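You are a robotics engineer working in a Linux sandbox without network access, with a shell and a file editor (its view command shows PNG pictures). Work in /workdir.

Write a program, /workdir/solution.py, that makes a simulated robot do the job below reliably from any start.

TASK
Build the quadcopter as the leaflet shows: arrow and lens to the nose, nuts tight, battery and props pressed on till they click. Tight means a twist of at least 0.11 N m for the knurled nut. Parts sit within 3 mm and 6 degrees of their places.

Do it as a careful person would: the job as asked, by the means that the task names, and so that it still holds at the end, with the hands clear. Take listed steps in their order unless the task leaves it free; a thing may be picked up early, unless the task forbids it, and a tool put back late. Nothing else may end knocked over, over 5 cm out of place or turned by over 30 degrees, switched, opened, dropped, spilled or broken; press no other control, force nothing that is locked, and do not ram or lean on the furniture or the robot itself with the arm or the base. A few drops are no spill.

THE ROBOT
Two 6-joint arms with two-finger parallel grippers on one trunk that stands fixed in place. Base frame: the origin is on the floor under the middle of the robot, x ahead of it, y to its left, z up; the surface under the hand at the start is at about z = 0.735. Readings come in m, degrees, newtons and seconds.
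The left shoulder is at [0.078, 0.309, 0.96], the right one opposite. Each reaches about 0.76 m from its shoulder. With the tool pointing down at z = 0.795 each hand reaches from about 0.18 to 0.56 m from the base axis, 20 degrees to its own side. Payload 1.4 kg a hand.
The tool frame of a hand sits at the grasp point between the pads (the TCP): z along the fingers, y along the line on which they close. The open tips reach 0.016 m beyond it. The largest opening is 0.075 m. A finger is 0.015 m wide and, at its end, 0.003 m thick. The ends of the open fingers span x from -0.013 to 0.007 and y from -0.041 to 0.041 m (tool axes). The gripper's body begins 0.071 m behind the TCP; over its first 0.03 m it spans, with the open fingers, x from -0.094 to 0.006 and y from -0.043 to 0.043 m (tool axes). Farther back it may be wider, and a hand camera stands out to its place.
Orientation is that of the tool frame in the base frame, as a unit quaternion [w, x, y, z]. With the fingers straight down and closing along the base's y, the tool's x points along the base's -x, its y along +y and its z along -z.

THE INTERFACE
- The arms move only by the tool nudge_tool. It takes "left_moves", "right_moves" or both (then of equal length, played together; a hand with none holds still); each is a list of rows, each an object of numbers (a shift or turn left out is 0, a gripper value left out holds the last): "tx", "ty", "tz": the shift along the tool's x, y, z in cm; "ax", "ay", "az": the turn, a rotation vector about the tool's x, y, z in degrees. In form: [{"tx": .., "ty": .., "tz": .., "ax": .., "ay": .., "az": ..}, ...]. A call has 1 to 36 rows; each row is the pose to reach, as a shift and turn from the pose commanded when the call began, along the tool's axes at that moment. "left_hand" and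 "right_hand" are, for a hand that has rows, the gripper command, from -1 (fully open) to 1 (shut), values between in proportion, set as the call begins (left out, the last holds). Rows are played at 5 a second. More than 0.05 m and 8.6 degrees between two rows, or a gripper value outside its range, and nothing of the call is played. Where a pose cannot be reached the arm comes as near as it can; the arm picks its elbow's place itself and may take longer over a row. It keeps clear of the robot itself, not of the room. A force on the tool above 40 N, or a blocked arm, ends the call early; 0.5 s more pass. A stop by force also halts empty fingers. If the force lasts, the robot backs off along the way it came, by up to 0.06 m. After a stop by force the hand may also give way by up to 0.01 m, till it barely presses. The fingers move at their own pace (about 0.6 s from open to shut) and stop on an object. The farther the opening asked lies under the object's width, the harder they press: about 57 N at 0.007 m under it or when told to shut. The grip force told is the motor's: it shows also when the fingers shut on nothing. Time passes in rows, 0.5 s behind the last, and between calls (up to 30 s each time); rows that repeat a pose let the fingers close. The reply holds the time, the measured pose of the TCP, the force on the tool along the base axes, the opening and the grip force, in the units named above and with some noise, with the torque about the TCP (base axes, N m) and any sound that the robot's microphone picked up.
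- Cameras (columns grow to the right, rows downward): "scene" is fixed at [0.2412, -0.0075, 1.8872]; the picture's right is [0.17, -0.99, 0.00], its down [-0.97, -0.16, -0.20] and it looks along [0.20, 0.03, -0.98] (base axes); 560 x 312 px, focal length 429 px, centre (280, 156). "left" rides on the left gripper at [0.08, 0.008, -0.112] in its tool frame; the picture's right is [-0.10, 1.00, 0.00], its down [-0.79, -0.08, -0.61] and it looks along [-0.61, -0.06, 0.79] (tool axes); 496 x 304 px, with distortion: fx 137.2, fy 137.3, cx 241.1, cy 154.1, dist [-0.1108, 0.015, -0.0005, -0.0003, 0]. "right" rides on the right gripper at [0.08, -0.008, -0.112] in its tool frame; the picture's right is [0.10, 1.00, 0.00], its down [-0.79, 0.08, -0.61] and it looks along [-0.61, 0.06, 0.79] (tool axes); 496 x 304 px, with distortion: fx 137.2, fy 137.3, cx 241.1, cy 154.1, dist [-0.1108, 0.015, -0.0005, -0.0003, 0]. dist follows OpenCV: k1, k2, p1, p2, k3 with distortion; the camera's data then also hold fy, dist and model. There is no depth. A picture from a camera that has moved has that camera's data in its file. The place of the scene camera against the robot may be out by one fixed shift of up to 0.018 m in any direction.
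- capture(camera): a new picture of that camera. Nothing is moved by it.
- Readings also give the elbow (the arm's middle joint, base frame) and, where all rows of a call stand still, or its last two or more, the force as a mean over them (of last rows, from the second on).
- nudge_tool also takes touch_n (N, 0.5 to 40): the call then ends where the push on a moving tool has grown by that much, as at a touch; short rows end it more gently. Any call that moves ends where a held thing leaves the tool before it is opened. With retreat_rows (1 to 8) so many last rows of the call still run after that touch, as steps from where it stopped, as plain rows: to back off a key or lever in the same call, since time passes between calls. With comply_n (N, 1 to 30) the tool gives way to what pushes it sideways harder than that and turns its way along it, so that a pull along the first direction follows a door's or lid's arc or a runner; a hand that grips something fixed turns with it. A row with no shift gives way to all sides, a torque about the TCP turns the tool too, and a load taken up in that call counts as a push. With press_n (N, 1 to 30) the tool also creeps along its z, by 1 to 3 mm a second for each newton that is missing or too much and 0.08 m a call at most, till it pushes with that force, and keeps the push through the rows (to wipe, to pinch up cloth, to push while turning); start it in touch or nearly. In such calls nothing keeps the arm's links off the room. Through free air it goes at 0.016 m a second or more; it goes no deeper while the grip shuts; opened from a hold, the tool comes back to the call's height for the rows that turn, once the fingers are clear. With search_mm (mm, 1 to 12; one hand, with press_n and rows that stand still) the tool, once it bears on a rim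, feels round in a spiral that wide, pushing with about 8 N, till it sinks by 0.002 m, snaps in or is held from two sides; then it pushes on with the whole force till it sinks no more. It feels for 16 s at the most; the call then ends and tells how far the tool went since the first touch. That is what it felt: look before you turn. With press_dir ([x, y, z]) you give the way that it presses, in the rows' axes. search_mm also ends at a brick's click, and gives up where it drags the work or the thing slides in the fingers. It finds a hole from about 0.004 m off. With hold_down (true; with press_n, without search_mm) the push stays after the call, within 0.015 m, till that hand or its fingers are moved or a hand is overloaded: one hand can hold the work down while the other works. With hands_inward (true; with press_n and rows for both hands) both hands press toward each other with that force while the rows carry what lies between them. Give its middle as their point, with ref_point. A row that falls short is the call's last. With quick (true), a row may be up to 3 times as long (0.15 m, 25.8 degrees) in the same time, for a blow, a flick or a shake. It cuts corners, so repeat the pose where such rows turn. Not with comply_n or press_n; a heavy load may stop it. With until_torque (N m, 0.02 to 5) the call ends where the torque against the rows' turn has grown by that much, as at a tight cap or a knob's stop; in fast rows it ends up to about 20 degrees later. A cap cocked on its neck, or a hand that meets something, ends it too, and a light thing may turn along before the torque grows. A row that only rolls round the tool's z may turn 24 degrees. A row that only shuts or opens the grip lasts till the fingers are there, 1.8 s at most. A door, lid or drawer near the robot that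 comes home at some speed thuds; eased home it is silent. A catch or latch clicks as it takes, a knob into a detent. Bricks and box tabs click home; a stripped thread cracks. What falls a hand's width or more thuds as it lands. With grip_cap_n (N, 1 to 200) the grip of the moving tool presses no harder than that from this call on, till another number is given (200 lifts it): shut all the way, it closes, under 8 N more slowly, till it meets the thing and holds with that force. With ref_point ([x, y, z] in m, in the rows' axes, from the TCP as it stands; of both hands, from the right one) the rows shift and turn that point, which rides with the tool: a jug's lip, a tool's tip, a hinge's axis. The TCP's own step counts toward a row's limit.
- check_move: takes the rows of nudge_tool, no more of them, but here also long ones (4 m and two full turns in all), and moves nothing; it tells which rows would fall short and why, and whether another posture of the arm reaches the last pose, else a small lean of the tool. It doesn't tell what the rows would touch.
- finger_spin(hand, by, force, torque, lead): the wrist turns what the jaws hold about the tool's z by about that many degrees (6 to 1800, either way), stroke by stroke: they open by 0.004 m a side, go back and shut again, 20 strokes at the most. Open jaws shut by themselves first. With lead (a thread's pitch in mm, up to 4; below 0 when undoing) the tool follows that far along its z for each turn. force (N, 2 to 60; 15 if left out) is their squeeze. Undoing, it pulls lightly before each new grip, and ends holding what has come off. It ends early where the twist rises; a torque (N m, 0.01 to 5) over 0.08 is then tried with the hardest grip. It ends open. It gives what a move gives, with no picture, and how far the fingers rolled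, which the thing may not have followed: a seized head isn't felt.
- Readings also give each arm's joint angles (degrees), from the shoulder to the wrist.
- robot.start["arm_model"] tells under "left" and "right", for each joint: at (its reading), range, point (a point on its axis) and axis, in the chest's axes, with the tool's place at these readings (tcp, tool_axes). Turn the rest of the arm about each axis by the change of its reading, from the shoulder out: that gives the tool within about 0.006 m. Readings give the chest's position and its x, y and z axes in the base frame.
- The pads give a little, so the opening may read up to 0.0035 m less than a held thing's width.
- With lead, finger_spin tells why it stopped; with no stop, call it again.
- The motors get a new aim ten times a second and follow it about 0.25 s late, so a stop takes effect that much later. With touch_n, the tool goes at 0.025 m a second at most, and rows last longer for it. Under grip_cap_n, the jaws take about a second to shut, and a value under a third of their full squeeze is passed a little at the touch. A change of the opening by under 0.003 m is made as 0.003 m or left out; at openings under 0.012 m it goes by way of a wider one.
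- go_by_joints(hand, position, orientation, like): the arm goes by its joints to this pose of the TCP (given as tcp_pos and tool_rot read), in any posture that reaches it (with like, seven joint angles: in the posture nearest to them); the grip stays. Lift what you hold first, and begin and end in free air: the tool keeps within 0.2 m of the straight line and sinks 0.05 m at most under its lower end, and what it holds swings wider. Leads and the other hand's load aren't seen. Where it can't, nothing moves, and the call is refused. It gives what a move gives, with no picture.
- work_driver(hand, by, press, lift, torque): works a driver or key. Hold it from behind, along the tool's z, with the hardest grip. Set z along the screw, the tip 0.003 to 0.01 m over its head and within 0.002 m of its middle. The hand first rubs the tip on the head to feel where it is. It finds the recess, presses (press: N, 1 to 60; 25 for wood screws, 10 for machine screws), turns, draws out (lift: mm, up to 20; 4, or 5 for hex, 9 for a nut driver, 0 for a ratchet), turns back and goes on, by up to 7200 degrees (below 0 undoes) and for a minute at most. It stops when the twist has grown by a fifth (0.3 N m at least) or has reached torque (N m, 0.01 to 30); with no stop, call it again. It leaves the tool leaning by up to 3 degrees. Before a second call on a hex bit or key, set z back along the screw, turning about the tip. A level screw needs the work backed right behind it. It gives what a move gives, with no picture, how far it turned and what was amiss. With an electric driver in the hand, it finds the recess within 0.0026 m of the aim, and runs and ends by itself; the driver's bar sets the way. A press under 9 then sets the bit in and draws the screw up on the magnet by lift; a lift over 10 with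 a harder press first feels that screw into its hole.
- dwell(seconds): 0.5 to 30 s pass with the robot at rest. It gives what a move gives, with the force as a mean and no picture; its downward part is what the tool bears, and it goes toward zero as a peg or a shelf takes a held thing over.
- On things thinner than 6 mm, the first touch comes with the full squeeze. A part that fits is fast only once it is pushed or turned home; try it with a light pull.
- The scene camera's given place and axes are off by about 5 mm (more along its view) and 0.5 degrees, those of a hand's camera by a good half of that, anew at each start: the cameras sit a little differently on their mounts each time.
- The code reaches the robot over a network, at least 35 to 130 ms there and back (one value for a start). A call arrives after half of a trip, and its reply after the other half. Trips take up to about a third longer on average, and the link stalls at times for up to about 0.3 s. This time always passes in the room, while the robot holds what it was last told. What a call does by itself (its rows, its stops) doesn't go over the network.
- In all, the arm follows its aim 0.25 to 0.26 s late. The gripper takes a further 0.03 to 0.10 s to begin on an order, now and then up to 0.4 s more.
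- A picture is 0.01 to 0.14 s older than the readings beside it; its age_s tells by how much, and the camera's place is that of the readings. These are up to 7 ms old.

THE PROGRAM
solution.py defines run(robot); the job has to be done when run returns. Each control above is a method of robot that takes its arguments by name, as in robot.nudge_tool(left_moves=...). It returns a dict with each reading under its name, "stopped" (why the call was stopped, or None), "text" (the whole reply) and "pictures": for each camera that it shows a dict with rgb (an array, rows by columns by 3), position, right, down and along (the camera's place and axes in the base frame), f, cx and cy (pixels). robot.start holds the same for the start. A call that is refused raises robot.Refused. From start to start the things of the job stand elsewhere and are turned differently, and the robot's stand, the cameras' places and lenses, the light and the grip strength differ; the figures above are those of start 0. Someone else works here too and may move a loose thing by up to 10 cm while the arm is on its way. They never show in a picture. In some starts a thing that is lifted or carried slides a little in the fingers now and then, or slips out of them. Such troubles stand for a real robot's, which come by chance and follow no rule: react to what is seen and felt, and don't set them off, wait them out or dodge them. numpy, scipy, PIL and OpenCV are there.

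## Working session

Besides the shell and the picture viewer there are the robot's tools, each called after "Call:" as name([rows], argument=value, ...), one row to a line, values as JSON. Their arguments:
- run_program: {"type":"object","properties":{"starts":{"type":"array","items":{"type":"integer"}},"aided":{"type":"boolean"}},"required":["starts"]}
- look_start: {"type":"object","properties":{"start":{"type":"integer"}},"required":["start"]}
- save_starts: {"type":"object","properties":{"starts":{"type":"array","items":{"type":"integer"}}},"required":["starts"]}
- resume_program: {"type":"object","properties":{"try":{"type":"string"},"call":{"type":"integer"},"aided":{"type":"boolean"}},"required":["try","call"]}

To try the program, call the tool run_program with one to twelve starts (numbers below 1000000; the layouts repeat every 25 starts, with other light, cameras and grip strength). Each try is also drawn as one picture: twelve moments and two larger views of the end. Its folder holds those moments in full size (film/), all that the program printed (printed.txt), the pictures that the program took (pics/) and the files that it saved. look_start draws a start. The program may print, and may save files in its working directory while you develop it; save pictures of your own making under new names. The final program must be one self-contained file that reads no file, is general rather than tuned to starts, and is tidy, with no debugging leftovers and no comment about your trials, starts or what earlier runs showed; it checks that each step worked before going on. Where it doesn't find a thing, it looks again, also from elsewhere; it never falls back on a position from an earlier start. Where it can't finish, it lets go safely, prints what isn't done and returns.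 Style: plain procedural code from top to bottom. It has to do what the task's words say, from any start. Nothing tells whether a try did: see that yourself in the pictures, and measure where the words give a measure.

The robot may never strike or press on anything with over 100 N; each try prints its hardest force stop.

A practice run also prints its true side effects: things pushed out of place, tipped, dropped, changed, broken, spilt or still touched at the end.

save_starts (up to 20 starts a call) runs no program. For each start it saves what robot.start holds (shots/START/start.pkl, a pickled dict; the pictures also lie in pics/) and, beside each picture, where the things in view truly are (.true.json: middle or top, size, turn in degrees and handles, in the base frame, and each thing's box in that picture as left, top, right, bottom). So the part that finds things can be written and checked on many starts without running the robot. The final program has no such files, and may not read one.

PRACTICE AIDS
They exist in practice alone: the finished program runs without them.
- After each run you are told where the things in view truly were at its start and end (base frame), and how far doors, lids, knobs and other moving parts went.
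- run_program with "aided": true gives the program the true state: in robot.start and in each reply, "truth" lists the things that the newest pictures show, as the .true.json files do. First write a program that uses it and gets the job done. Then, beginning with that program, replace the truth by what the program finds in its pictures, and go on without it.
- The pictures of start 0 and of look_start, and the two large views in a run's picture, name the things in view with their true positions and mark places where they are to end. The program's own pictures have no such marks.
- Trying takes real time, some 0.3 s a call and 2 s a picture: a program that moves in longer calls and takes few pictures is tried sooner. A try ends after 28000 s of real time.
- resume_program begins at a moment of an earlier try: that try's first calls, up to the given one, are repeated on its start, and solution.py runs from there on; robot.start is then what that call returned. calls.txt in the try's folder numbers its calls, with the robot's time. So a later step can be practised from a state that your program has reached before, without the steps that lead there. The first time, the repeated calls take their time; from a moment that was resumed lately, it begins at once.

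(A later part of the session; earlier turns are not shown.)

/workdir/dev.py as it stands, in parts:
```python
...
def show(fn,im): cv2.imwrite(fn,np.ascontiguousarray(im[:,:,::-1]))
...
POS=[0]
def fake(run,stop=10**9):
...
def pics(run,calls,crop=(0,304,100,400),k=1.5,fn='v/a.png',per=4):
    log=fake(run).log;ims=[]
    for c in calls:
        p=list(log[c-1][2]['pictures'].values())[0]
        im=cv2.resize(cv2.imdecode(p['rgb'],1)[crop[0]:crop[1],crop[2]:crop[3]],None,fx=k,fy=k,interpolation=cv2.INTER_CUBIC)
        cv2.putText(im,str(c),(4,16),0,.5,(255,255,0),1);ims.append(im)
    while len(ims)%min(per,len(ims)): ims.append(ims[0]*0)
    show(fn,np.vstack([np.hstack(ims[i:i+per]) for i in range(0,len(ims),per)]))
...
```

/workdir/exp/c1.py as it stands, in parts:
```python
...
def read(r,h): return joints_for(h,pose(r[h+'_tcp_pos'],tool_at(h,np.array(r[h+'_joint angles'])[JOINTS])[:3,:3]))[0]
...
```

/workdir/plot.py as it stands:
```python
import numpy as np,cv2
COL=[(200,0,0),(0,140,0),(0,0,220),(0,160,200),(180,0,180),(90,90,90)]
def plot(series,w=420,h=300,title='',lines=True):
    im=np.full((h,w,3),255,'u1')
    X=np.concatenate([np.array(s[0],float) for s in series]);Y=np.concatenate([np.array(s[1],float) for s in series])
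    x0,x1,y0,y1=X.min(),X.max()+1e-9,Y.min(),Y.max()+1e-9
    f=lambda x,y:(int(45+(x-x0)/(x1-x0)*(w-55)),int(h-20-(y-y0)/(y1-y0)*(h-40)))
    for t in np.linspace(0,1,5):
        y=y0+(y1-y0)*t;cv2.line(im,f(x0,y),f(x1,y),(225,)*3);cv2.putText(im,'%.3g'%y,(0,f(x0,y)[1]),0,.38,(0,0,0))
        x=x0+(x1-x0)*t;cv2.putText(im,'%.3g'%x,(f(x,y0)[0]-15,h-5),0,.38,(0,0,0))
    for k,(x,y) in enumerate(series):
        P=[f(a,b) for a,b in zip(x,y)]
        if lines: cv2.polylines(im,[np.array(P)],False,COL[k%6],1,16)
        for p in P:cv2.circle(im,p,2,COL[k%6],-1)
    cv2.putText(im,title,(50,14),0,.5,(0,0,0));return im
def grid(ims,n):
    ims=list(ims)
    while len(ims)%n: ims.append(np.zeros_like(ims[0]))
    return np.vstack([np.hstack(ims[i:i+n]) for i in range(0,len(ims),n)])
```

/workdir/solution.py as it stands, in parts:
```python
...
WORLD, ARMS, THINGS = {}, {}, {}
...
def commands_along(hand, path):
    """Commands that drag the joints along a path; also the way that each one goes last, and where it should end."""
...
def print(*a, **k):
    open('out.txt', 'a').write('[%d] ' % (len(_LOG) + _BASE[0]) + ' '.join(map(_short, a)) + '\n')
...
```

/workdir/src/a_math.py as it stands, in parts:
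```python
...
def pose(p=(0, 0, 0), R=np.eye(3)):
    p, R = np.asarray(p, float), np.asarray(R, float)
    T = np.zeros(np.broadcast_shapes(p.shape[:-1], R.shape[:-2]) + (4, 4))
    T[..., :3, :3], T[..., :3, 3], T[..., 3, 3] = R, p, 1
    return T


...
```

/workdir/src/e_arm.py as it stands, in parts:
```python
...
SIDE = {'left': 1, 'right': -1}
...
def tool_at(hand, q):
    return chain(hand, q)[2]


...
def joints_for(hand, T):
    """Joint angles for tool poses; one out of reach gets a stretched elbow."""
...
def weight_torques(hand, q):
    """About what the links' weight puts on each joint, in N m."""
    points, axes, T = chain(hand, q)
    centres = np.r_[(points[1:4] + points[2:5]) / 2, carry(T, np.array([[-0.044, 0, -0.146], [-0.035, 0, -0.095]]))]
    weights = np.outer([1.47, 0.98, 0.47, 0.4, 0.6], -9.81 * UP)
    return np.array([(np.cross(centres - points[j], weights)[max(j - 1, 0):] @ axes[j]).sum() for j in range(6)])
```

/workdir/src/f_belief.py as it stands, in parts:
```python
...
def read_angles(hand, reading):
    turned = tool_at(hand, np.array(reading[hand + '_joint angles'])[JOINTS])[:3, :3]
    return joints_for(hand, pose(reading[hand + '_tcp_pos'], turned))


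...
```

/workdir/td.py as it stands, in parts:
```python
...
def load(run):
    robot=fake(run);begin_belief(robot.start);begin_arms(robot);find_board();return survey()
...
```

Call:
run_program(starts=[22,28,6])

```text
start 22: the program ran to its end; ended at 1486 s after 720 calls; force stops 0; side effects: qd arm1 is still touched; picture: runs/017_start22/film.png
truly, at the start (base frame, m): motor arm middle [0.301, 0.562, 0.759], turned -115.0 degrees; motor arm middle [0.367, 0.405, 0.762], turned 90.0 degrees; motor arm middle [0.429, 0.405, 0.762], turned 90.0 degrees; motor arm middle [0.468, 0.533, 0.762], turned -28.0 degrees; arm clamp plate middle [0.335, 0.28, 0.757], turned -90.0 degrees; motor driver board middle [0.31, 0.125, 0.751], turned 101.0 degrees; autopilot board middle [0.535, 0.313, 0.754], turned 105.0 degrees; nose camera middle [0.551, 0.447, 0.758], turned -21.0 degrees; top deck middle [0.542, -0.13, 0.766], turned -90.0 degrees; knurled nut middle [0.272, -0.116, 0.753], turned -145.0 degrees; knurled nut middle [0.251, 0.126, 0.741], turned 110.0 degrees; clip-in battery middle [0.54, -0.226, 0.761], turned -180.0 degrees; orange push-on prop middle [0.291, -0.355, 0.754], turned -111.0 degrees; green push-on prop middle [0.357, -0.193, 0.754], turned 92.0 degrees; orange push-on prop middle [0.401, -0.201, 0.754], turned 84.0 degrees; green push-on prop middle [0.455, -0.02, 0.754], turned 143.0 degrees
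truly, at the end (base frame, m): motor arm middle [0.301, 0.562, 0.759], turned -115.0 degrees; motor arm middle [0.53, 0.023, 0.815], turned -45.0 degrees; motor arm middle [0.418, 0.137, 0.765], turned 135.0 degrees; motor arm middle [0.418, 0.023, 0.765], turned -134.0 degrees; arm clamp plate middle [0.335, 0.28, 0.757], turned -90.0 degrees; motor driver board middle [0.31, 0.125, 0.751], turned 101.0 degrees; autopilot board middle [0.535, 0.313, 0.754], turned 105.0 degrees; nose camera middle [0.551, 0.447, 0.758], turned -21.0 degrees; top deck middle [0.542, -0.13, 0.766], turned -90.0 degrees; knurled nut middle [0.408, -0.097, 0.753], turned -8.0 degrees; knurled nut middle [0.272, -0.116, 0.753], turned -145.0 degrees; knurled nut middle [0.251, 0.126, 0.741], turned 110.0 degrees; clip-in battery middle [0.54, -0.226, 0.761], turned -180.0 degrees; orange push-on prop middle [0.291, -0.355, 0.754], turned -111.0 degrees; green push-on prop middle [0.357, -0.193, 0.754], turned 92.0 degrees; orange push-on prop middle [0.401, -0.201, 0.754], turned 84.0 degrees

start 28: the program ran to its end; ended at 1121 s after 508 calls; force stops 0; side effects: qd arm2 is still touched; picture: runs/017_start28/film.png
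truly, at the start (base frame, m): motor arm middle [0.373, 0.47, 0.762], turned -96.0 degrees; motor arm middle [0.458, 0.55, 0.762], turned -82.0 degrees; motor arm middle [0.529, 0.405, 0.762], turned 90.0 degrees; motor arm middle [0.622, 0.536, 0.761], turned 169.0 degrees; arm clamp plate middle [0.435, 0.28, 0.757], turned -90.0 degrees; motor driver board middle [0.485, 0.19, 0.753], turned 149.0 degrees; autopilot board middle [0.605, 0.289, 0.756], turned 118.0 degrees; nose camera middle [0.591, 0.459, 0.758], turned 74.0 degrees; top deck middle [0.593, -0.105, 0.766], turned 168.0 degrees; knurled nut middle [0.449, -0.368, 0.753], turned -106.0 degrees; knurled nut middle [0.439, -0.093, 0.753], turned -116.0 degrees; clip-in battery middle [0.613, -0.238, 0.761], turned 152.0 degrees; orange push-on prop middle [0.4, -0.275, 0.757], turned -90.0 degrees; green push-on prop middle [0.497, -0.297, 0.754], turned 83.0 degrees; orange push-on prop middle [0.538, -0.275, 0.757], turned -90.0 degrees; green push-on prop middle [0.43, 0.003, 0.754], turned -41.0 degrees
truly, at the end (base frame, m): motor arm middle [0.518, 0.023, 0.765], turned -135.0 degrees; motor arm middle [0.63, 0.023, 0.809], turned -46.0 degrees; motor arm middle [0.518, 0.137, 0.765], turned 135.0 degrees; arm clamp plate middle [0.435, 0.28, 0.757], turned -90.0 degrees; motor driver board middle [0.446, 0.398, 0.751], turned 48.0 degrees; nose camera middle [0.591, 0.459, 0.758], turned 74.0 degrees; top deck middle [0.593, -0.105, 0.766], turned 168.0 degrees; knurled nut middle [0.449, -0.368, 0.753], turned -106.0 degrees; knurled nut middle [0.446, 0.108, 0.753], turned -73.0 degrees; knurled nut middle [0.439, -0.093, 0.753], turned -116.0 degrees; knurled nut middle [0.56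, -0.017, 0.753], turned -123.0 degrees; clip-in battery middle [0.613, -0.238, 0.761], turned 152.0 degrees; orange push-on prop middle [0.4, -0.275, 0.757], turned -90.0 degrees; green push-on prop middle [0.497, -0.296, 0.754], turned 83.0 degrees; orange push-on prop middle [0.538, -0.275, 0.757], turned -90.0 degrees; green push-on prop middle [0.408, -0.021, 0.757], turned 53.0 degrees

start 6: the program ran to its end; ended at 1768 s after 838 calls; force stops 0; side effects: none; picture: runs/017_start6/film.png
truly, at the start (base frame, m): motor arm middle [0.384, 0.252, 0.762], turned 84.0 degrees; motor arm middle [0.405, 0.36, 0.762], turned 3.0 degrees; motor arm middle [0.47, 0.26, 0.762], turned -106.0 degrees; motor arm middle [0.686, 0.309, 0.762], turned -167.0 degrees; arm clamp plate middle [0.385, 0.13, 0.757], turned -90.0 degrees; motor driver board middle [0.323, 0.052, 0.751], turned 160.0 degrees; autopilot board middle [0.541, 0.109, 0.754], turned 17.0 degrees; nose camera middle [0.595, 0.18, 0.758], turned -81.0 degrees; top deck middle [0.549, -0.296, 0.766], turned 88.0 degrees; knurled nut middle [0.459, -0.231, 0.753], turned -76.0 degrees; knurled nut middle [0.368, -0.339, 0.753], turned -3.0 degrees; knurled nut middle [0.391, 0.023, 0.753], turned -117.0 degrees; knurled nut middle [0.314, -0.023, 0.753], turned 93.0 degrees; clip-in battery middle [0.579, -0.492, 0.761], turned 69.0 degrees; orange push-on prop middle [0.336, -0.467, 0.754], turned -54.0 degrees; green push-on prop middle [0.45, -0.484, 0.754], turned 100.0 degrees
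truly, at the end (base frame, m): motor arm middle [0.603, -0.415, 0.762], turned -18.0 degrees; motor arm middle [0.468, -0.126, 0.765], turned -135.0 degrees; motor arm middle [0.47, 0.26, 0.762], turned -106.0 degrees; motor arm middle [0.469, -0.013, 0.765], turned 135.0 degrees; arm clamp plate middle [0.385, 0.13, 0.757], turned -90.0 degrees; motor driver board middle [0.323, 0.052, 0.751], turned 160.0 degrees; autopilot board middle [0.541, 0.109, 0.754], turned 17.0 degrees; nose camera middle [0.595, 0.18, 0.758], turned -81.0 degrees; top deck middle [0.549, -0.296, 0.766], turned 88.0 degrees; knurled nut middle [0.459, -0.231, 0.753], turned -76.0 degrees; knurled nut middle [0.368, -0.339, 0.753], turned -3.0 degrees; knurled nut middle [0.391, 0.023, 0.753], turned -117.0 degrees; knurled nut middle [0.314, -0.023, 0.753], turned 93.0 degrees; clip-in battery middle [0.579, -0.492, 0.761], turned 69.0 degrees; orange push-on prop middle [0.336, -0.467, 0.754], turned -54.0 degrees; green push-on prop middle [0.45, -0.484, 0.754], turned 101.0 degrees
```

```bash
cd /workdir; wc -l runs/017*/out.txt; head -90 runs/017_start22/out.txt | cut -c1-170; grep -h "MARK\|RESULT\|FAILED\|PLAN" runs/017_start22/out.txt | cut -c1-100
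```

```text
  349 runs/017_start22/out.txt
  225 runs/017_start28/out.txt
  393 runs/017_start6/out.txt
  967 total
[38] ()
[39] MARK aside green prop 1 t=92 real=81
[39] RESULT False
[39] MARK arm 1 t=92 real=85
[39] PLAN arm 1 left 3 1 1.4 16.0 4.9 5.0
[41] there? 119 0.74 0.74 ((0.74 0.76 (0.19 0.59)))
[44] down (0.28 -0.27 0.18 0.08 0.12 -0.12) (-2.1 -0.45 0.08) gap 16.0 (-28 58 68 53 86 -59)
[47] lifted (72 0.87 0.73) (-0.57 0.02 0.11 -0.56 -0.13 -0.21) 15.1 (0.73 0.58)
[49] over (63 0.89 0.91) (536 0.82 4.9) (-5.2 -4.5 19.8 0.10 0.36 -0.99) (39 49 68 67 84 -100)
[51]  seen (55 0.91 0.33) (565 0.84 2.8) (-0.04 0.01 0.18 -0.09 -0.08 -0.07) (-0.83 -0.33 5.8 -0.08 -0.33 0.33)
[54]   tuned 3 (0.09 0.37 0.15) (1.2 -1.5 5.9 -0.28 -0.91 0.21)
[55]   dipped (-1.1 1.4 -4.5 0.60 0.17 0.11) (-1.6 0.46 -0.92)
[56]    down (-1.5 0.21 27 0.28 0.28 -0.27) (0.20 0.30 -1.1)
[57]    down (-1.2 -0.27 13.6 0.31 0.16 0.02) (1.8 -0.66 -0.38)
[58]    down (0.69 -0.18 3.3 -0.04 -0.09 -0.17) (-0.16 -1.0 -1.1)
[59]    down (0.71 -0.28 1.3 -0.04 -0.09 -0.17) (-1.6 1.9 -0.52)
[60]    down (0.29 -0.57 1.2 -0.09 -0.16 -0.07) (-0.82 0.78 -0.01)
[61]    down (0.66 -1.2 1.1 -0.12 -0.18 -0.57) (-1.5 0.86 1.6)
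[62]    down (0.22 0.09 0.80 -0.15 -0.10 1.3) (-2.0 1.3 -0.62)
[65] seated? 90 0.78 (-0.00 0.23 0.69 -0.43 -0.37 0.99)
[66] MARK arm 2 t=147 real=156
[66] PLAN arm 2 left 2 1 1.3 16.0 5.1 5.0
[68] there? 148 0.80 0.70 ((0.71 0.71 (0.41 0.57)) (0.55 0.94 (139 97)))
[71] down (0.95 -0.58 0.39 0.10 -0.12 0.06) (-1.6 -0.24 0.68) gap 16.0 (-9.0 39 104 40 85 -103)
[74] lifted (159 0.82 5.7) (1.3 -0.03 0.03 -0.31 0.09 0.27) 15.1 (0.71 0.57)
[76] over (146 0.66 2.9) (568 0.84 1.8) (-0.37 -3.9 24 0.17 -0.22 0.08) (26 44 77 58 87 -22)
[78]  seen (149 0.68 1.2) (546 0.83 3.6) (0.01 0.08 -0.05 -0.28 0.01 -0.06) (1.1 -2.8 7.0 -0.04 -0.68 -0.13)
[81]   tuned 3 (0.31 0.21 0.18) (2.2 -0.80 7.2 0.62 -1.2 -0.25)
[82]   dipped (-1.1 1.2 -5.3 1.5 0.27 -0.25) (0.11 -0.20 -0.20)
[83]    down (0.22 -0.81 29 -0.09 -0.16 0.17) (0.12 -0.30 -1.00)
[84]    down (-1.3 -0.31 16.1 0.13 0.30 0.07) (-0.99 -0.12 -0.81)
[85]    down (-0.50 -0.33 2.2 0.06 0.11 -0.13) (0.21 -0.30 -0.40)
[86]    down (0.32 -1.2 -0.12 -0.02 -0.06 -0.23) (-1.4 0.97 -0.02)
[89] seated? 131 0.71 (0.68 -0.75 0.49 1.3 -0.95 -0.01)
[90] MARK arm 3 t=194 real=213
[90] PLAN arm 3 left 1 1 1.5 16.0 30 30
[92] there? 115 0.07 -0.05 ((0.41 91 (75 107)) (0.42 91 (114 123)))
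[92] PLAN arm 3 left None 2 5.4 28 28 52
[94] there? 111 0.03 -0.24 ()
[98] PLAN arm 3 left 1 1 1.5 16.0 30 30
[100] there? 111 0.88 0.78 ((0.78 0.44 (0.35 0.20)))
[103] down (3.7 -0.04 -0.20 0.06 -0.72 0.01) (-2.0 -0.35 2.6) gap 16.0 (-5.2 28 126 8.0 112 39)
[104] down (-0.02 -0.84 -0.00 0.02 -0.23 -0.09) (-2.3 -0.45 4.0) gap 16.0 (-5.3 29 126 7.6 112 39)
[107] lifted (70 0.91 0.45) (-0.17 0.08 0.45 0.11 -0.01 0.07) 15.0 (0.67 0.27)
[109] over (69 0.82 0.89) (751 0.77 3.5) (-0.35 3.6 24 0.36 0.29 0.29) (28 49 70 35 82 -18.0)
[111]  seen (71 0.80 0.38) (767 0.78 1.9) (-0.12 -0.05 0.13 0.06 -0.04 -0.10) (1.1 1.8 8.4 -0.01 -0.21 0.23)
[117]   tuned 5 (0.22 0.49 0.14) (2.6 -0.49 8.5 -0.86 -0.26 -0.00)
[118]   dipped (-0.57 0.49 -1.7 -0.29 0.79 -0.09) (-0.82 0.58 0.39)
[120]  seen (73 0.71 0.25) (835 0.76 10.0) (-0.09 -0.01 0.04 -0.07 -0.02 -0.02) (-0.49 0.61 -1.2 0.27 0.45 0.09)
[120]   tuned 0 (0.34 0.34 0.03) (-0.49 0.61 -1.2 0.27 0.45 0.09)
[121]   dipped (-0.68 0.54 -1.7 0.22 0.63 0.03) (-1.8 0.06 0.38)
[123]  seen (73 0.72 0.28) (838 0.77 10.0) (-0.09 -0.01 0.02 -0.05 -0.00 -0.03) (-0.49 0.59 -1.7 0.24 0.42 0.14)
[123]   tuned 0 (0.22 0.14 0.13) (-0.54 -0.11 -1.7 0.24 0.42 0.14)
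[124]   dipped (-0.70 0.60 -2.4 0.10 0.46 0.17) (0.75 -1.8 -0.19)
[126]  seen (73 0.74 0.11) (839 0.76 13.3) (-0.05 -0.01 0.02 -0.06 0.01 0.01) (-0.38 0.54 -1.2 0.26 0.37 0.17)
[127]   tuned 1 (0.03 0.23 0.01) (3.1 -1.5 11.8 -0.79 -1.1 0.04)
[128]   dipped (0.90 -0.48 4.3 -0.36 -0.32 0.05) (-0.19 -0.20 -0.10)
[130]  seen (73 0.76 0.05) (786 0.78 5.1) (-0.04 -0.02 0.04 -0.04 -0.01 0.01) (-0.96 0.52 4.7 0.22 0.30 0.11)
[136]   tuned 5 (0.81 0.42 0.01) (2.2 -0.63 5.4 -0.31 -0.01 0.03)
[137]   dipped (1.6 -0.83 4.9 -0.31 -0.01 0.03) (0.21 -0.69 0.60)
[139]  seen (73 0.74 0.04) (783 0.77 3.7) (-0.04 -0.02 0.04 -0.04 0.00 -0.00) (-1.3 1.0 4.0 0.36 0.36 0.16)
[141]   tuned 2 (0.17 0.36 0.18) (0.99 -1.3 4.6 -0.20 -0.38 0.17)
[142]   dipped (0.67 -1.3 4.2 -0.23 -0.25 0.12) (0.02 -0.60 -0.80)
[144]  seen (73 0.74 0.05) (781 0.77 4.0) (-0.03 -0.01 0.02 -0.03 0.02 0.00) (-0.63 0.53 4.0 0.18 0.17 0.10)
[146]   tuned 2 (0.19 0.35 0.15) (1.3 -0.85 4.3 -0.58 -0.21 -0.24)
[147]   dipped (1.2 -0.74 3.6 -0.54 -0.13 -0.24) (-0.67 -0.22 -1.7)
[149]  seen (73 0.75 0.05) (781 0.75 5.8) (-0.02 -0.03 0.05 -0.02 -0.00 -0.02) (0.51 1.3 4.4 0.63 -0.03 0.34)
[150]   tuned 1 (0.04 0.19 0.11) (1.1 -0.59 3.9 0.46 0.05 0.16)
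[151]   dipped (0.83 -0.41 3.5 0.50 0.14 0.26) (0.18 1.3 -0.80)
[153]  seen (73 0.70 0.06) (798 0.76 2.5) (-0.03 0.00 0.00 -0.05 0.01 0.01) (-2.4 1.4 1.5 0.49 0.46 0.12)
[159]   tuned 5 (0.62 0.04 0.08) (4.4 -2.1 12.5 -0.92 -1.8 0.08)
[160]   dipped (2.1 -0.60 2.9 -0.40 -0.83 0.08) (-0.50 0.19 -0.71)
[162]  seen (72 0.75 0.05) (774 0.76 3.7) (-0.02 -0.03 0.02 -0.04 0.01 -0.00) (0.85 -0.55 4.3 0.12 -0.15 0.10)
[164]   tuned 2 (0.24 0.15 0.12) (1.4 -0.70 4.0 -0.19 0.13 -0.18)
[165]   dipped (0.94 -0.99 3.6 -0.15 0.22 -0.18) (-1.2 -0.23 0.49)
[167]  seen (72 0.75 0.09) (784 0.78 5.1) (-0.02 -0.00 0.01 -0.03 0.03 0.01) (-0.26 0.19 4.2 0.40 0.00 0.12)
[170]   tuned 3 (0.33 0.15 0.25) (0.63 -0.68 4.2 0.39 -0.31 0.33)
[171]   dipped (-0.50 -0.31 2.3 0.53 -0.05 0.23) (-0.61 0.78 -1.1)
[173]  seen (72 0.74 0.10) (786 0.76 2.2) (-0.03 -0.01 0.03 -0.05 0.02 0.03) (-1.5 0.48 2.9 0.47 0.25 0.05)
[177]   tuned 4 (0.18 0.17 0.12) (1.4 -0.37 3.8 -0.34 -0.47 -0.12)
[178]   dipped (1.0 -0.04 2.4 -0.24 -0.29 -0.12) (-2.9 1.5 -1.0)
[179] PLAN arm 3 left 1 1 1.3 16.0 30 30
[181] over (71 0.80 0.10) (765 0.76 4.4) (-2.4 -0.14 18.3 0.52 0.82 -0.15) (28 50 69 36 81 -18.0)
[183]  seen (68 0.82 0.17) (734 0.80 4.5) (-0.02 -0.02 0.04 -0.07 0.02 0.02) (2.2 -2.5 11.7 -0.25 -0.71 -0.12)
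[184]   tuned 1 (0.32 0.22 0.04) (2.6 -1.8 11.5 -0.06 -0.83 0.01)
[185]   dipped (0.35 -1.0 4.3 0.44 -0.09 -0.04) (-0.70 -0.12 -0.01)
[187]  seen (72 0.72 0.32) (801 0.77 1.8) (-0.03 -0.00 -0.04 -0.02 0.07 0.00) (-1.4 -0.09 0.75 0.29 0.08 -0.05)
[188]   tuned 1 (0.44 0.26 0.07) (2.9 -1.5 12.5 -0.18 -1.6 0.12)
[189]   dipped (-1.1 0.27 0.05 0.54 -0.26 0.02) (0.60 0.21 -0.29)
[191]  seen (72 0.70 0.25) (799 0.77 2.0) (-0.03 -0.01 -0.00 -0.04 0.06 0.01) (-1.1 0.19 0.82 0.47 0.09 -0.00)
[39] MARK aside green prop 1 t=92 real=81
[39] RESULT False
[39] MARK arm 1 t=92 real=85
[39] PLAN arm 1 left 3 1 1.4 16.0 4.9 5.0
[66] MARK arm 2 t=147 real=156
[66] PLAN arm 2 left 2 1 1.3 16.0 5.1 5.0
[90] MARK arm 3 t=194 real=213
[90] PLAN arm 3 left 1 1 1.5 16.0 30 30
[92] PLAN arm 3 left None 2 5.4 28 28 52
[98] PLAN arm 3 left 1 1 1.5 16.0 30 30
[179] PLAN arm 3 left 1 1 1.3 16.0 30 30
[253] PLAN arm 3 left 1 1 1.3 16.0 31 31
[318] PLAN arm 3 left 1 1 1.3 16.0 32 31
[393] PLAN arm 3 left 1 1 1.3 16.0 31 32
[476] PLAN arm 3 left 1 1 1.3 16.0 32 32
[562] PLAN arm 3 left 1 1 1.3 16.0 33 33
[642] PLAN arm 3 left 1 1 1.3 16.0 33 33
[720] FAILED arm 3
```

```bash
cd /workdir; cat > t2.py <<'E'
exec(open("dev.py").read())
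pics('017_start22',[92,100,111,120,130,144],crop=(20,260,120,380),k=1.9,per=3)
E
python3 t2.py; grep -h "MARK\|RESULT\|FAILED\|PLAN" runs/017_start28/out.txt runs/017_start6/out.txt | cut -c1-100; ls runs/017_start22/film
```

```text
[40] MARK aside driver t=94 real=81
[40] PLAN driver left None 2 3.0 44 3.2 5.0
[53] RESULT True
[54] MARK aside green prop 1 t=126 real=121
[54] PLAN green prop 1 right None 2 3.4 14.4 46 45
[68] PLAN green prop 1 right None 2 3.4 14.4 46 45
[83] RESULT True
[84] MARK arm 1 t=206 real=191
[84] PLAN arm 1 left None 2 4.5 28 26 40
[87] PLAN arm 1 left 2 1 2.1 16.0 35 35
[131] MARK arm 2 t=309 real=296
[131] PLAN arm 2 left None 2 2.9 16.0 4.8 5.0
[145] PLAN arm 2 right 3 1 1.7 16.0 40 40
[168] MARK arm 3 t=391 real=376
[168] PLAN arm 3 left 1 1 2.2 16.0 45 45
[255] PLAN arm 3 left 1 1 1.6 16.0 46 46
[332] PLAN arm 3 left 1 1 2.4 16.0 42 41
[415] PLAN arm 3 left 1 1 2.2 16.0 46 45
[508] FAILED arm 3
[40] MARK aside green prop 1 t=102 real=89
[40] PLAN green prop 1 right None 2 3.4 14.4 42 45
[55] RESULT True
[56] MARK arm 1 t=142 real=138
[56] PLAN arm 1 left 2 1 1.9 16.0 45 45
[78] MARK arm 2 t=187 real=185
[78] PLAN arm 2 left None 2 2.4 16.0 5.0 5.0
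[91] PLAN arm 2 right 3 1 1.2 16.0 14.0 15.0
[123] MARK arm 3 t=285 real=313
[123] PLAN arm 3 right 0 1 1.9 16.0 45 45
[210] PLAN arm 3 right 0 1 1.4 16.0 45 46
[291] PLAN arm 3 right 0 1 1.4 16.0 46 46
[370] PLAN arm 3 right 0 1 1.4 16.0 47 47
[457] PLAN arm 3 right 0 1 1.4 16.0 48 48
[523] PLAN arm 3 right 0 1 1.4 16.0 49 49
[601] PLAN arm 3 right 0 1 1.5 16.0 49 50
[686] PLAN arm 3 right 0 1 1.5 16.0 51 50
[753] PLAN arm 3 right 0 1 2.0 16.0 52 51
[833] PLAN arm 3 right None 2 3.2 16.0 52 52
[838] FAILED arm 3
00_0s.png
01_48s.png
02_123s.png
03_177s.png
04_253s.png
05_350s.png
06_538s.png
07_738s.png
08_910s.png
09_1065s.png
10_1316s.png
11_1486s.png
```

View /workdir/v/a.png

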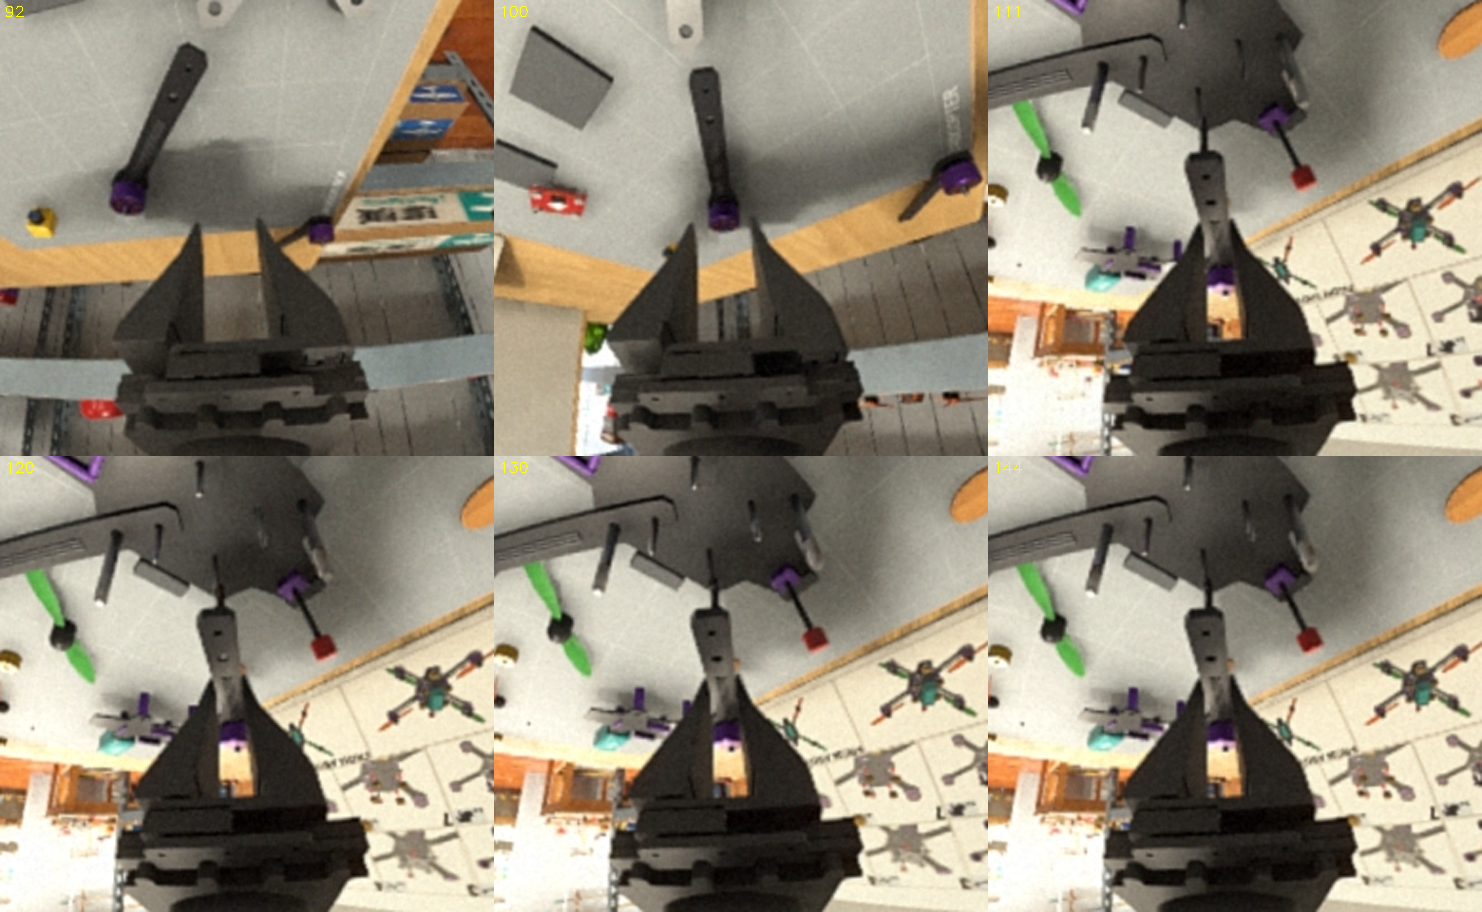

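```bash
cd /workdir; cat >> dev.py <<'E'
def rerun(run,stop=10**9,patch=''):
    """that try's own solution (with its harness, prints off) on its log; patch may wrap functions"""
    d=glob.glob(f'/workdir/runs/{run}')[0];os.makedirs('/tmp/dry',exist_ok=True);cwd=os.getcwd();os.chdir('/tmp/dry')
    g={};exec(open(d+'/solution.py').read(),g);g.update(print=lambda *a,**k:None,say=print,POS=POS);exec(patch,g)
    try: g['_run'](fake(run,stop))
    except End as e: print(e)
    os.chdir(cwd)
    for k in('WORLD','ARMS','THINGS'): globals()[k].clear();globals()[k].update(g[k])
    return g
E
cat > t2.py <<'E'
exec(open("dev.py").read())
rerun('017_start22',138,'''
_f=follow
def follow(hand,path,**k):
    q0=ARMS[hand]['q'];c,w,e=commands_along(hand,path);L=ARMS[hand]['leads'].copy()
    r=_f(hand,path,**k)
    if POS[0]>100: say(POS[0],'want',(e-q0)[1:5],'got',(ARMS[hand]['q']-q0)[1:5],'way',w[1:5].astype(int),'leads',L[:,1],L[:,2],L[:,3])
    return r
''')
E
python3 t2.py
```

```text
diverged at 38: dwell logged, nudge_tool asked
```

```bash
cd /workdir; sed -i "s/try: g\['_run'\](fake(run,stop))/try: g['_run'](g['_proxy'](fake(run,stop)))/" dev.py; python3 t2.py
```

```text
101 want [ 6.17  2.55 -8.74  0.56] got [ 6.33  2.61 -8.76  0.32] way [ 1  1 -1  1] leads [-1.34  0.94] [-0.94  0.79] [-0.78  0.76]
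103 want [ 3.94  0.82 -5.12  0.18] got [ 3.38  0.78 -3.73  0.21] way [ 1  1 -1  1] leads [-1.34  0.88] [-0.94  0.77] [-0.78  0.76]
104 want [ 0.82 -0.43 -1.16  0.  ] got [ 0.39 -0.47 -0.41  0.01] way [ 1  1 -1  0] leads [-1.34  0.88] [-0.94  0.77] [-0.78  0.76]
106 want [-5.92 -1.76  7.68  0.  ] got [-5.93 -1.9   7.81 -0.02] way [-1 -1  1  0] leads [-1.34  0.88] [-0.94  0.77] [-0.78  0.76]
108 want [ 26.56 -54.41  19.6  -30.7 ] got [ 26.5  -54.14  19.8  -30.18] way [ 1  1 -1 -1] leads [-1.34  0.88] [-0.89  0.77] [-0.78  0.71]
110 want [ 1.41  1.79 -3.63 -0.35] got [ 1.1   1.9  -3.52 -0.1 ] way [ 1  1 -1 -1] leads [-1.34  0.9 ] [-0.89  0.66] [-0.86  0.71]
112 want [ 0.    0.   -0.65 -0.69] got [ 0.11 -0.08 -0.3  -0.49] way [0 0 1 1] leads [-1.34  1.02] [-0.89  0.62] [-0.91  0.71]
113 want [ 0.    0.   -0.28 -0.24] got [-0.07  0.14  0.04 -0.32] way [0 0 1 1] leads [-1.34  1.02] [-0.89  0.62] [-0.91  0.63]
114 want [ 0.    0.   -0.46  0.  ] got [ 0.06 -0.15 -0.41 -0.01] way [0 0 1 0] leads [-1.34  1.02] [-0.89  0.62] [-0.91  0.55]
115 want [1.54 0.   0.   0.  ] got [ 0.08 -0.11  0.53 -0.  ] way [1 0 0 0] leads [-1.34  1.02] [-0.89  0.62] [-0.91  0.54]
116 want [ 0.27  0.17 -0.09  0.62] got [-0.05  0.06 -0.3  -0.02] way [ 1  1 -1  1] leads [-1.34  1.02] [-0.89  0.62] [-0.91  0.54]
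diverged at 116: nudge_tool logged, capture asked
```

```bash
cd /workdir; cat >> dev.py <<'E'
def trace(run):
    """per call: hand, all row commands (joint angles), measured q"""
    r=fake(run);cmd={};out={}
    for i,(n,k,rep) in enumerate(r.log):
        if isinstance(rep,str) or n=='capture': continue
        for h in SIDE:
            if n=='go_by_joints' and k['hand']==h:
                w,x,y,z=k['orientation'];cmd[h]=pose(k['position'],Rotation.from_quat([x,y,z,w]).as_matrix())
            if n=='nudge_tool' and h+'_moves' in k and h in cmd:
                Ts=np.array([cmd[h]@pose(np.array([m['tx'],m['ty'],m['tz']])/100,Rotation.from_rotvec([m['ax'],m['ay'],m['az']],degrees=True).as_matrix()) for m in k[h+'_moves']])
                cmd[h]=Ts[-1];out[i+1]=(h,joints_for(h,Ts),read_angles(h,rep),rep)
    return out
E
cat > t2.py <<'E'
exec(open("dev.py").read())
t=trace('017_start22');q0=t[110][2]
for i in range(112,148):
    if i in t:
        h,C,q,rep=t[i];print(i,len(C),'J2 cmd min %.2f max %.2f hold %.2f end %.2f'%tuple(np.r_[C[:,1].min(),C[:,1].max(),C[-3,1],C[-1,1]]-q0[1]),'q',(q-q0)[1:4],'cmd-q',(C[-1]-q)[:5],rep[h+'_wrist_force'])
E
python3 t2.py
```

```text
112 9 J2 cmd min -0.25 max -0.25 hold -0.25 end -0.25 q [ 0.   -0.04 -0.26] cmd-q [-0.   -0.26 -0.06 -0.43 -0.16] [0.7, 0.0, -0.3]
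113 9 J2 cmd min -0.15 max -0.15 hold -0.15 end -0.15 q [-0.07  0.1  -0.23] cmd-q [ 0.02 -0.07 -0.28 -0.43  0.09] [0.5, -0.6, -0.4]
114 9 J2 cmd min -0.22 max -0.22 hold -0.22 end -0.22 q [-0.01 -0.05 -0.63] cmd-q [-0.01 -0.2   0.01 -0.2   0.01] [0.2, 0.2, -1.6]
115 9 J2 cmd min -0.16 max -0.16 hold -0.16 end -0.16 q [ 0.07 -0.16 -0.1 ] cmd-q [-0.01 -0.23 -0.03 -0.59  0.01] [-0.9, 0.9, -0.8]
116 9 J2 cmd min -0.08 max -0.08 hold -0.08 end -0.08 q [ 0.02 -0.1  -0.41] cmd-q [ 0.02 -0.1  -0.2  -0.23  0.02] [-0.6, 0.6, -0.9]
117 9 J2 cmd min -0.12 max -0.12 hold -0.12 end -0.12 q [ 0.02 -0.1  -0.42] cmd-q [-0.01 -0.15 -0.14 -0.22 -0.2 ] [0.5, 0.2, -1.3]
118 12 J2 cmd min 1.25 max 2.57 hold 2.57 end 1.39 q [ 1.21 -0.16 -0.34] cmd-q [-0.09  0.17 -0.08 -0.31 -0.01] [-0.8, 0.6, 0.4]
119 7 J2 cmd min -1.58 max 1.33 hold 1.33 end 0.15 q [ 1.08  0.01 -0.38] cmd-q [ 0.08 -0.93 -0.1  -0.07  0.22] [-0.4, -0.3, -0.6]
121 8 J2 cmd min 0.83 max 2.28 hold 2.28 end 1.25 q [ 1.27 -0.33 -0.03] cmd-q [ 0.02 -0.02  0.04 -0.39  0.14] [-1.8, 0.1, 0.4]
122 7 J2 cmd min -1.57 max 1.03 hold 1.03 end -0.00 q [ 1.02  0.22 -0.53] cmd-q [ 0.1  -1.02 -0.33  0.25  0.09] [0.9, -0.1, -0.3]
124 8 J2 cmd min 0.65 max 1.91 hold 1.91 end 1.02 q [ 1.01  0.31 -0.62] cmd-q [ 0.1   0.01 -0.48  0.17  0.14] [0.7, -1.8, -0.2]
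125 7 J2 cmd min -1.61 max 0.70 hold 0.70 end -0.18 q [ 1.02  0.1  -0.41] cmd-q [ 0.01 -1.2  -0.21  0.26 -0.01] [1.1, -0.6, -0.7]
127 9 J2 cmd min -2.38 max 0.59 hold 0.59 end -0.14 q [-0.5   0.19 -0.78] cmd-q [ 0.01  0.35 -0.37  0.16 -0.01] [0.0, 0.4, -0.9]
128 13 J2 cmd min 0.05 max 1.71 hold 1.71 end 0.87 q [ 0.36  0.18 -0.73] cmd-q [-0.04  0.51 -0.15 -0.06 -0.03] [-0.2, -0.2, -0.1]
129 7 J2 cmd min -1.60 max 0.60 hold 0.60 end -0.23 q [ 0.4  -0.14  0.45] cmd-q [-0.05 -0.63  0.03 -0.5   0.01] [1.0, -0.4, -0.6]
131 9 J2 cmd min -0.11 max -0.11 hold -0.11 end -0.11 q [ 0.43 -0.21  0.59] cmd-q [-0.02 -0.54 -0.16 -0.57 -0.02] [0.8, -0.3, -1.0]
132 9 J2 cmd min -0.07 max -0.07 hold -0.07 end -0.07 q [ 0.47 -0.34  0.08] cmd-q [ 0.05 -0.54 -0.03 -0.12  0.11] [-0.8, 0.1, -1.1]
133 9 J2 cmd min -0.03 max -0.03 hold -0.03 end -0.03 q [ 0.47 -0.28  0.73] cmd-q [-0.02 -0.49 -0.21 -0.65 -0.02] [-0.1, 0.0, -0.6]
134 9 J2 cmd min -0.03 max -0.03 hold -0.03 end -0.03 q [ 0.44 -0.31 -0.02] cmd-q [ 0.02 -0.47 -0.13 -0.02 -0.05] [-1.0, 0.5, -0.5]
135 9 J2 cmd min -0.06 max -0.06 hold -0.06 end -0.06 q [ 0.4  -0.26 -0.04] cmd-q [-0.04 -0.46 -0.21  0.04 -0.22] [-0.4, 0.4, -1.4]
136 9 J2 cmd min -0.10 max -0.10 hold -0.10 end -0.10 q [ 0.36 -0.18 -0.07] cmd-q [ 0.03 -0.46 -0.23  0.05 -0.06] [-0.4, -0.5, 0.6]
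137 10 J2 cmd min 0.89 max 1.85 hold 1.85 end 1.02 q [ 0.29  0.06 -0.25] cmd-q [-0.07  0.73 -0.4   0.05 -0.07] [0.2, -0.7, 0.6]
138 7 J2 cmd min -1.61 max 0.60 hold 0.60 end -0.24 q [ 0.44 -0.08  0.45] cmd-q [-0.05 -0.68 -0.04 -0.61 -0.06] [0.4, 0.3, -0.5]
140 9 J2 cmd min -0.07 max -0.07 hold -0.07 end -0.07 q [ 0.46 -0.16  0.11] cmd-q [ 0.09 -0.53 -0.12 -0.76  0.07] [-0.2, -0.3, -0.8]
141 9 J2 cmd min -0.03 max -0.03 hold -0.03 end -0.03 q [ 0.4   0.01 -0.61] cmd-q [-0.04 -0.43 -0.32 -0.08  0.02] [-0.5, 0.5, -0.3]
142 10 J2 cmd min 0.91 max 1.80 hold 1.80 end 0.97 q [ 0.46 -0.04 -0.52] cmd-q [-0.    0.51 -0.11 -0.36  0.08] [0.0, -0.6, -0.8]
143 7 J2 cmd min -1.60 max 0.61 hold 0.61 end -0.22 q [ 0.25  0.39 -0.24] cmd-q [-0.02 -0.48 -0.51 -0.09 -0.03] [1.0, -0.4, 0.0]
145 9 J2 cmd min -0.13 max -0.13 hold -0.13 end -0.13 q [ 0.35  0.17 -0.3 ] cmd-q [ 0.01 -0.48 -0.27 -0.48  0.08] [0.8, -0.3, 0.4]
146 9 J2 cmd min -0.15 max -0.15 hold -0.15 end -0.15 q [ 0.36  0.16 -0.72] cmd-q [-0.06 -0.51 -0.15 -0.23 -0.03] [-1.1, -0.7, -0.1]
147 10 J2 cmd min 0.87 max 1.74 hold 1.74 end 0.90 q [ 0.48  0.09 -0.66] cmd-q [-0.01  0.43 -0.08 -0.32 -0.01] [-0.7, -0.2, -1.7]
```

```bash
cd /workdir; cat > t2.py <<'E'
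exec(open("dev.py").read())
D=[]
runs=sorted(os.path.basename(p) for p in glob.glob('runs/01[0137]_*'))
for ri,run in enumerate(runs):
    t=trace(run);last={}
    for i in sorted(t):
        h,C,q,rep=t[i]
        if h in last and len(C)>=8 and abs(C[-3]-C[-5]).max()<1e-3 and abs(C[-1]-C[-3]).max()>.1 and np.linalg.norm(rep[h+'_wrist_force'])<2.5 and (q[1]+q[2]<125 or tool_at(h,q)[2,3]>.82):
            tq=weight_torques(h,q)
            for j in range(6):
                d=np.diff(C[-9:-4,j]) if len(C)>8 else np.diff(C[-8:-4,j])
                if (d>0).all() and d.sum()>1.5 or (d<0).all() and d.sum()<-1.5:
                    D.append((ri,SIDE[h],j,np.sign(d[0]),abs(d[-1]),tq[j],C[-3,j]-q[j],q[2]))
        last[h]=q
D=np.array(D);pickle.dump(D,open('leads.pkl','wb'));print(len(D),runs[-6:])
ims=[]
for j in range(6):
    S=[D[(D[:,2]==j)&(D[:,3]==w)&(D[:,1]==s)&(abs(D[:,6])<2.5)] for w in(1,-1) for s in (1,-1)]
    ims.append(plot([(s[:,5] if j else s[:,4],s[:,6]) for s in S if len(s)],title='J%d vs torque'%(j+1),lines=False,w=480,h=340))
show('v/a.png',grid(ims,3))
E
python3 t2.py
```

```text
836 ['013_start11', '013_start22', '013_start28', '017_start22', '017_start28', '017_start6']
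```

View /workdir/v/a.png

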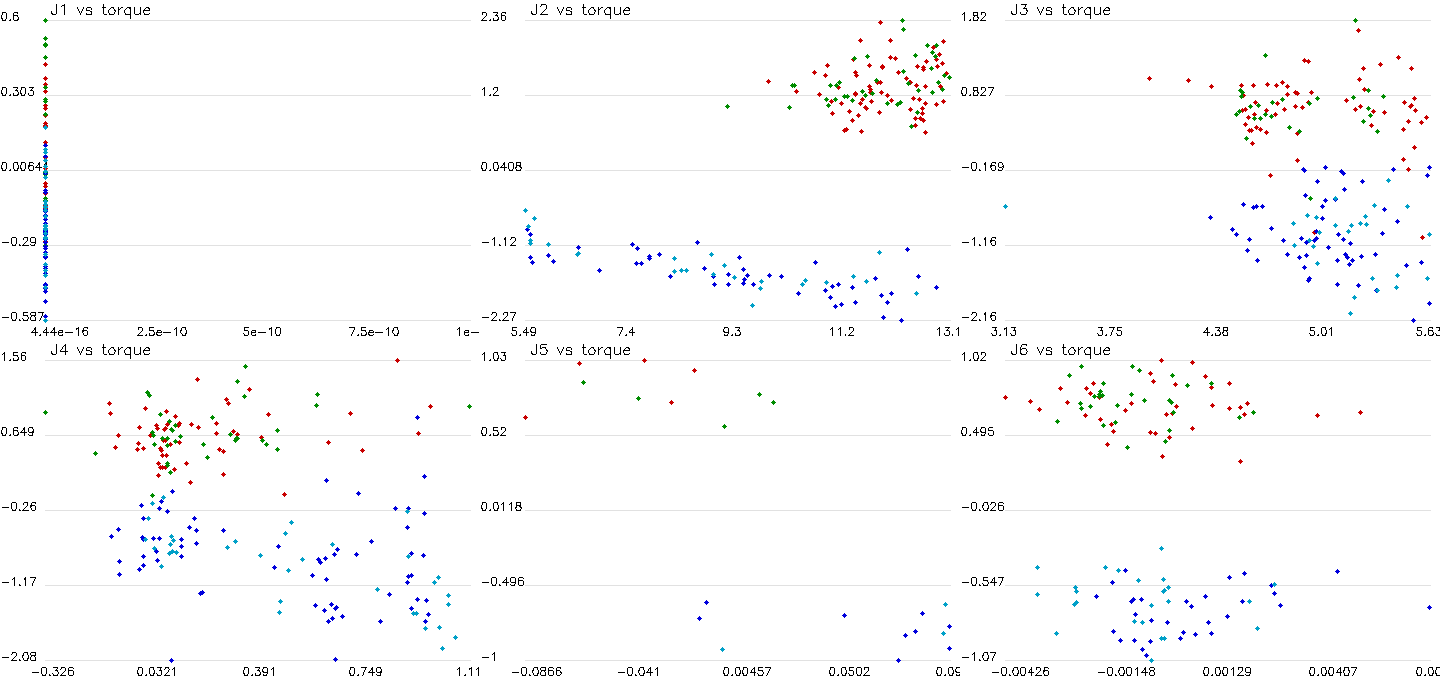

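```bash
cd /workdir; cat > t2.py <<'E'
exec(open("dev.py").read())
D=pickle.load(open('leads.pkl','rb'))
for j in range(6):
    d=D[(D[:,2]==j)&(abs(D[:,6])<2.6)];w=np.where(d[:,7]>58,1,.3)
    for cols in ([0,2],[0,2,3],[0,1,2,3],[0,2,3,4]):
        A=np.c_[np.ones(len(d)),d[:,5],d[:,3],d[:,3]*abs(d[:,5]),d[:,3]*d[:,4].clip(0,2)][:,cols]
        if j in(0,4,5) and 3 in cols and 4 not in cols: continue
        x=np.linalg.lstsq(A*w[:,None],d[:,6]*w,rcond=1e-4)[0];r=d[:,6]-A@x
        print(j+1,cols,x.round(3),'rms bent %.2f (%d) stretched %.2f'%(r[w==1].std(),(w==1).sum(),r[w<1].std()))
    g=[(r*d[:,3])[(d[:,0]==k)&(d[:,1]==s)&(w==1)] for k in np.unique(d[:,0]) for s in(1,-1)]
    print('   per arm',np.array([a.mean() for a in g if len(a)>2]),'within',np.mean([a.std(ddof=1) for a in g if len(a)>2] or [0]).round(2))
E
python3 t2.py 2>&1 | grep -v Warn
```

```text
1 [0, 2] [-0.05  0.25] rms bent 0.18 (58) stretched 0.23
1 [0, 2, 3, 4] [-0.05  0.25  0.    0.  ] rms bent 0.18 (58) stretched 0.23
   per arm [-0.13 -0.21  0.04  0.12 -0.    0.   -0.06] within 0.19
2 [0, 2] [-0.12  1.36] rms bent 0.33 (115) stretched 0.40
2 [0, 2, 3] [-0.3   0.12  0.12] rms bent 0.27 (115) stretched 0.35
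2 [0, 1, 2, 3] [ 0.18 -0.04  0.48  0.09] rms bent 0.26 (115) stretched 0.36
2 [0, 2, 3, 4] [-0.29  0.14  0.12  0.03] rms bent 0.27 (115) stretched 0.35
   per arm [-0.25  0.08  0.14  0.1  -0.1  -0.13 -0.17 -0.03  0.1 ] within 0.27
3 [0, 2] [-0.16  0.83] rms bent 0.29 (104) stretched 0.62
3 [0, 2, 3] [-0.16  0.78  0.01] rms bent 0.29 (104) stretched 0.62
3 [0, 1, 2, 3] [ 0.53 -0.14  0.52  0.07] rms bent 0.28 (104) stretched 0.62
3 [0, 2, 3, 4] [-0.17  0.79  0.01 -0.09] rms bent 0.29 (104) stretched 0.61
   per arm [ 0.06  0.01  0.17  0.07 -0.11  0.1  -0.05] within 0.27
4 [0, 2] [-0.11  0.77] rms bent 0.43 (128) stretched 0.43
4 [0, 2, 3] [-0.03  0.6   0.53] rms bent 0.39 (128) stretched 0.43
4 [0, 1, 2, 3] [-0.01 -0.1   0.6   0.47] rms bent 0.39 (128) stretched 0.43
4 [0, 2, 3, 4] [-0.05  0.54  0.41  0.17] rms bent 0.38 (128) stretched 0.41
   per arm [-0.07  0.12 -0.3   0.04 -0.02  0.07  0.25 -0.26  0.04  0.09] within 0.31
5 [0, 2] [-0.03  0.74] rms bent 0.11 (7) stretched 0.15
5 [0, 2, 3, 4] [-0.03  0.74  0.02  0.  ] rms bent 0.11 (7) stretched 0.15
   per arm [] within 0.0
6 [0, 2] [-0.    0.71] rms bent 0.17 (54) stretched 0.16
6 [0, 2, 3, 4] [ -0.     0.74 -27.2   -0.  ] rms bent 0.17 (54) stretched 0.16
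   per arm [-0.15 -0.27  0.09 -0.    0.16  0.11  0.01  0.02] within 0.11
```

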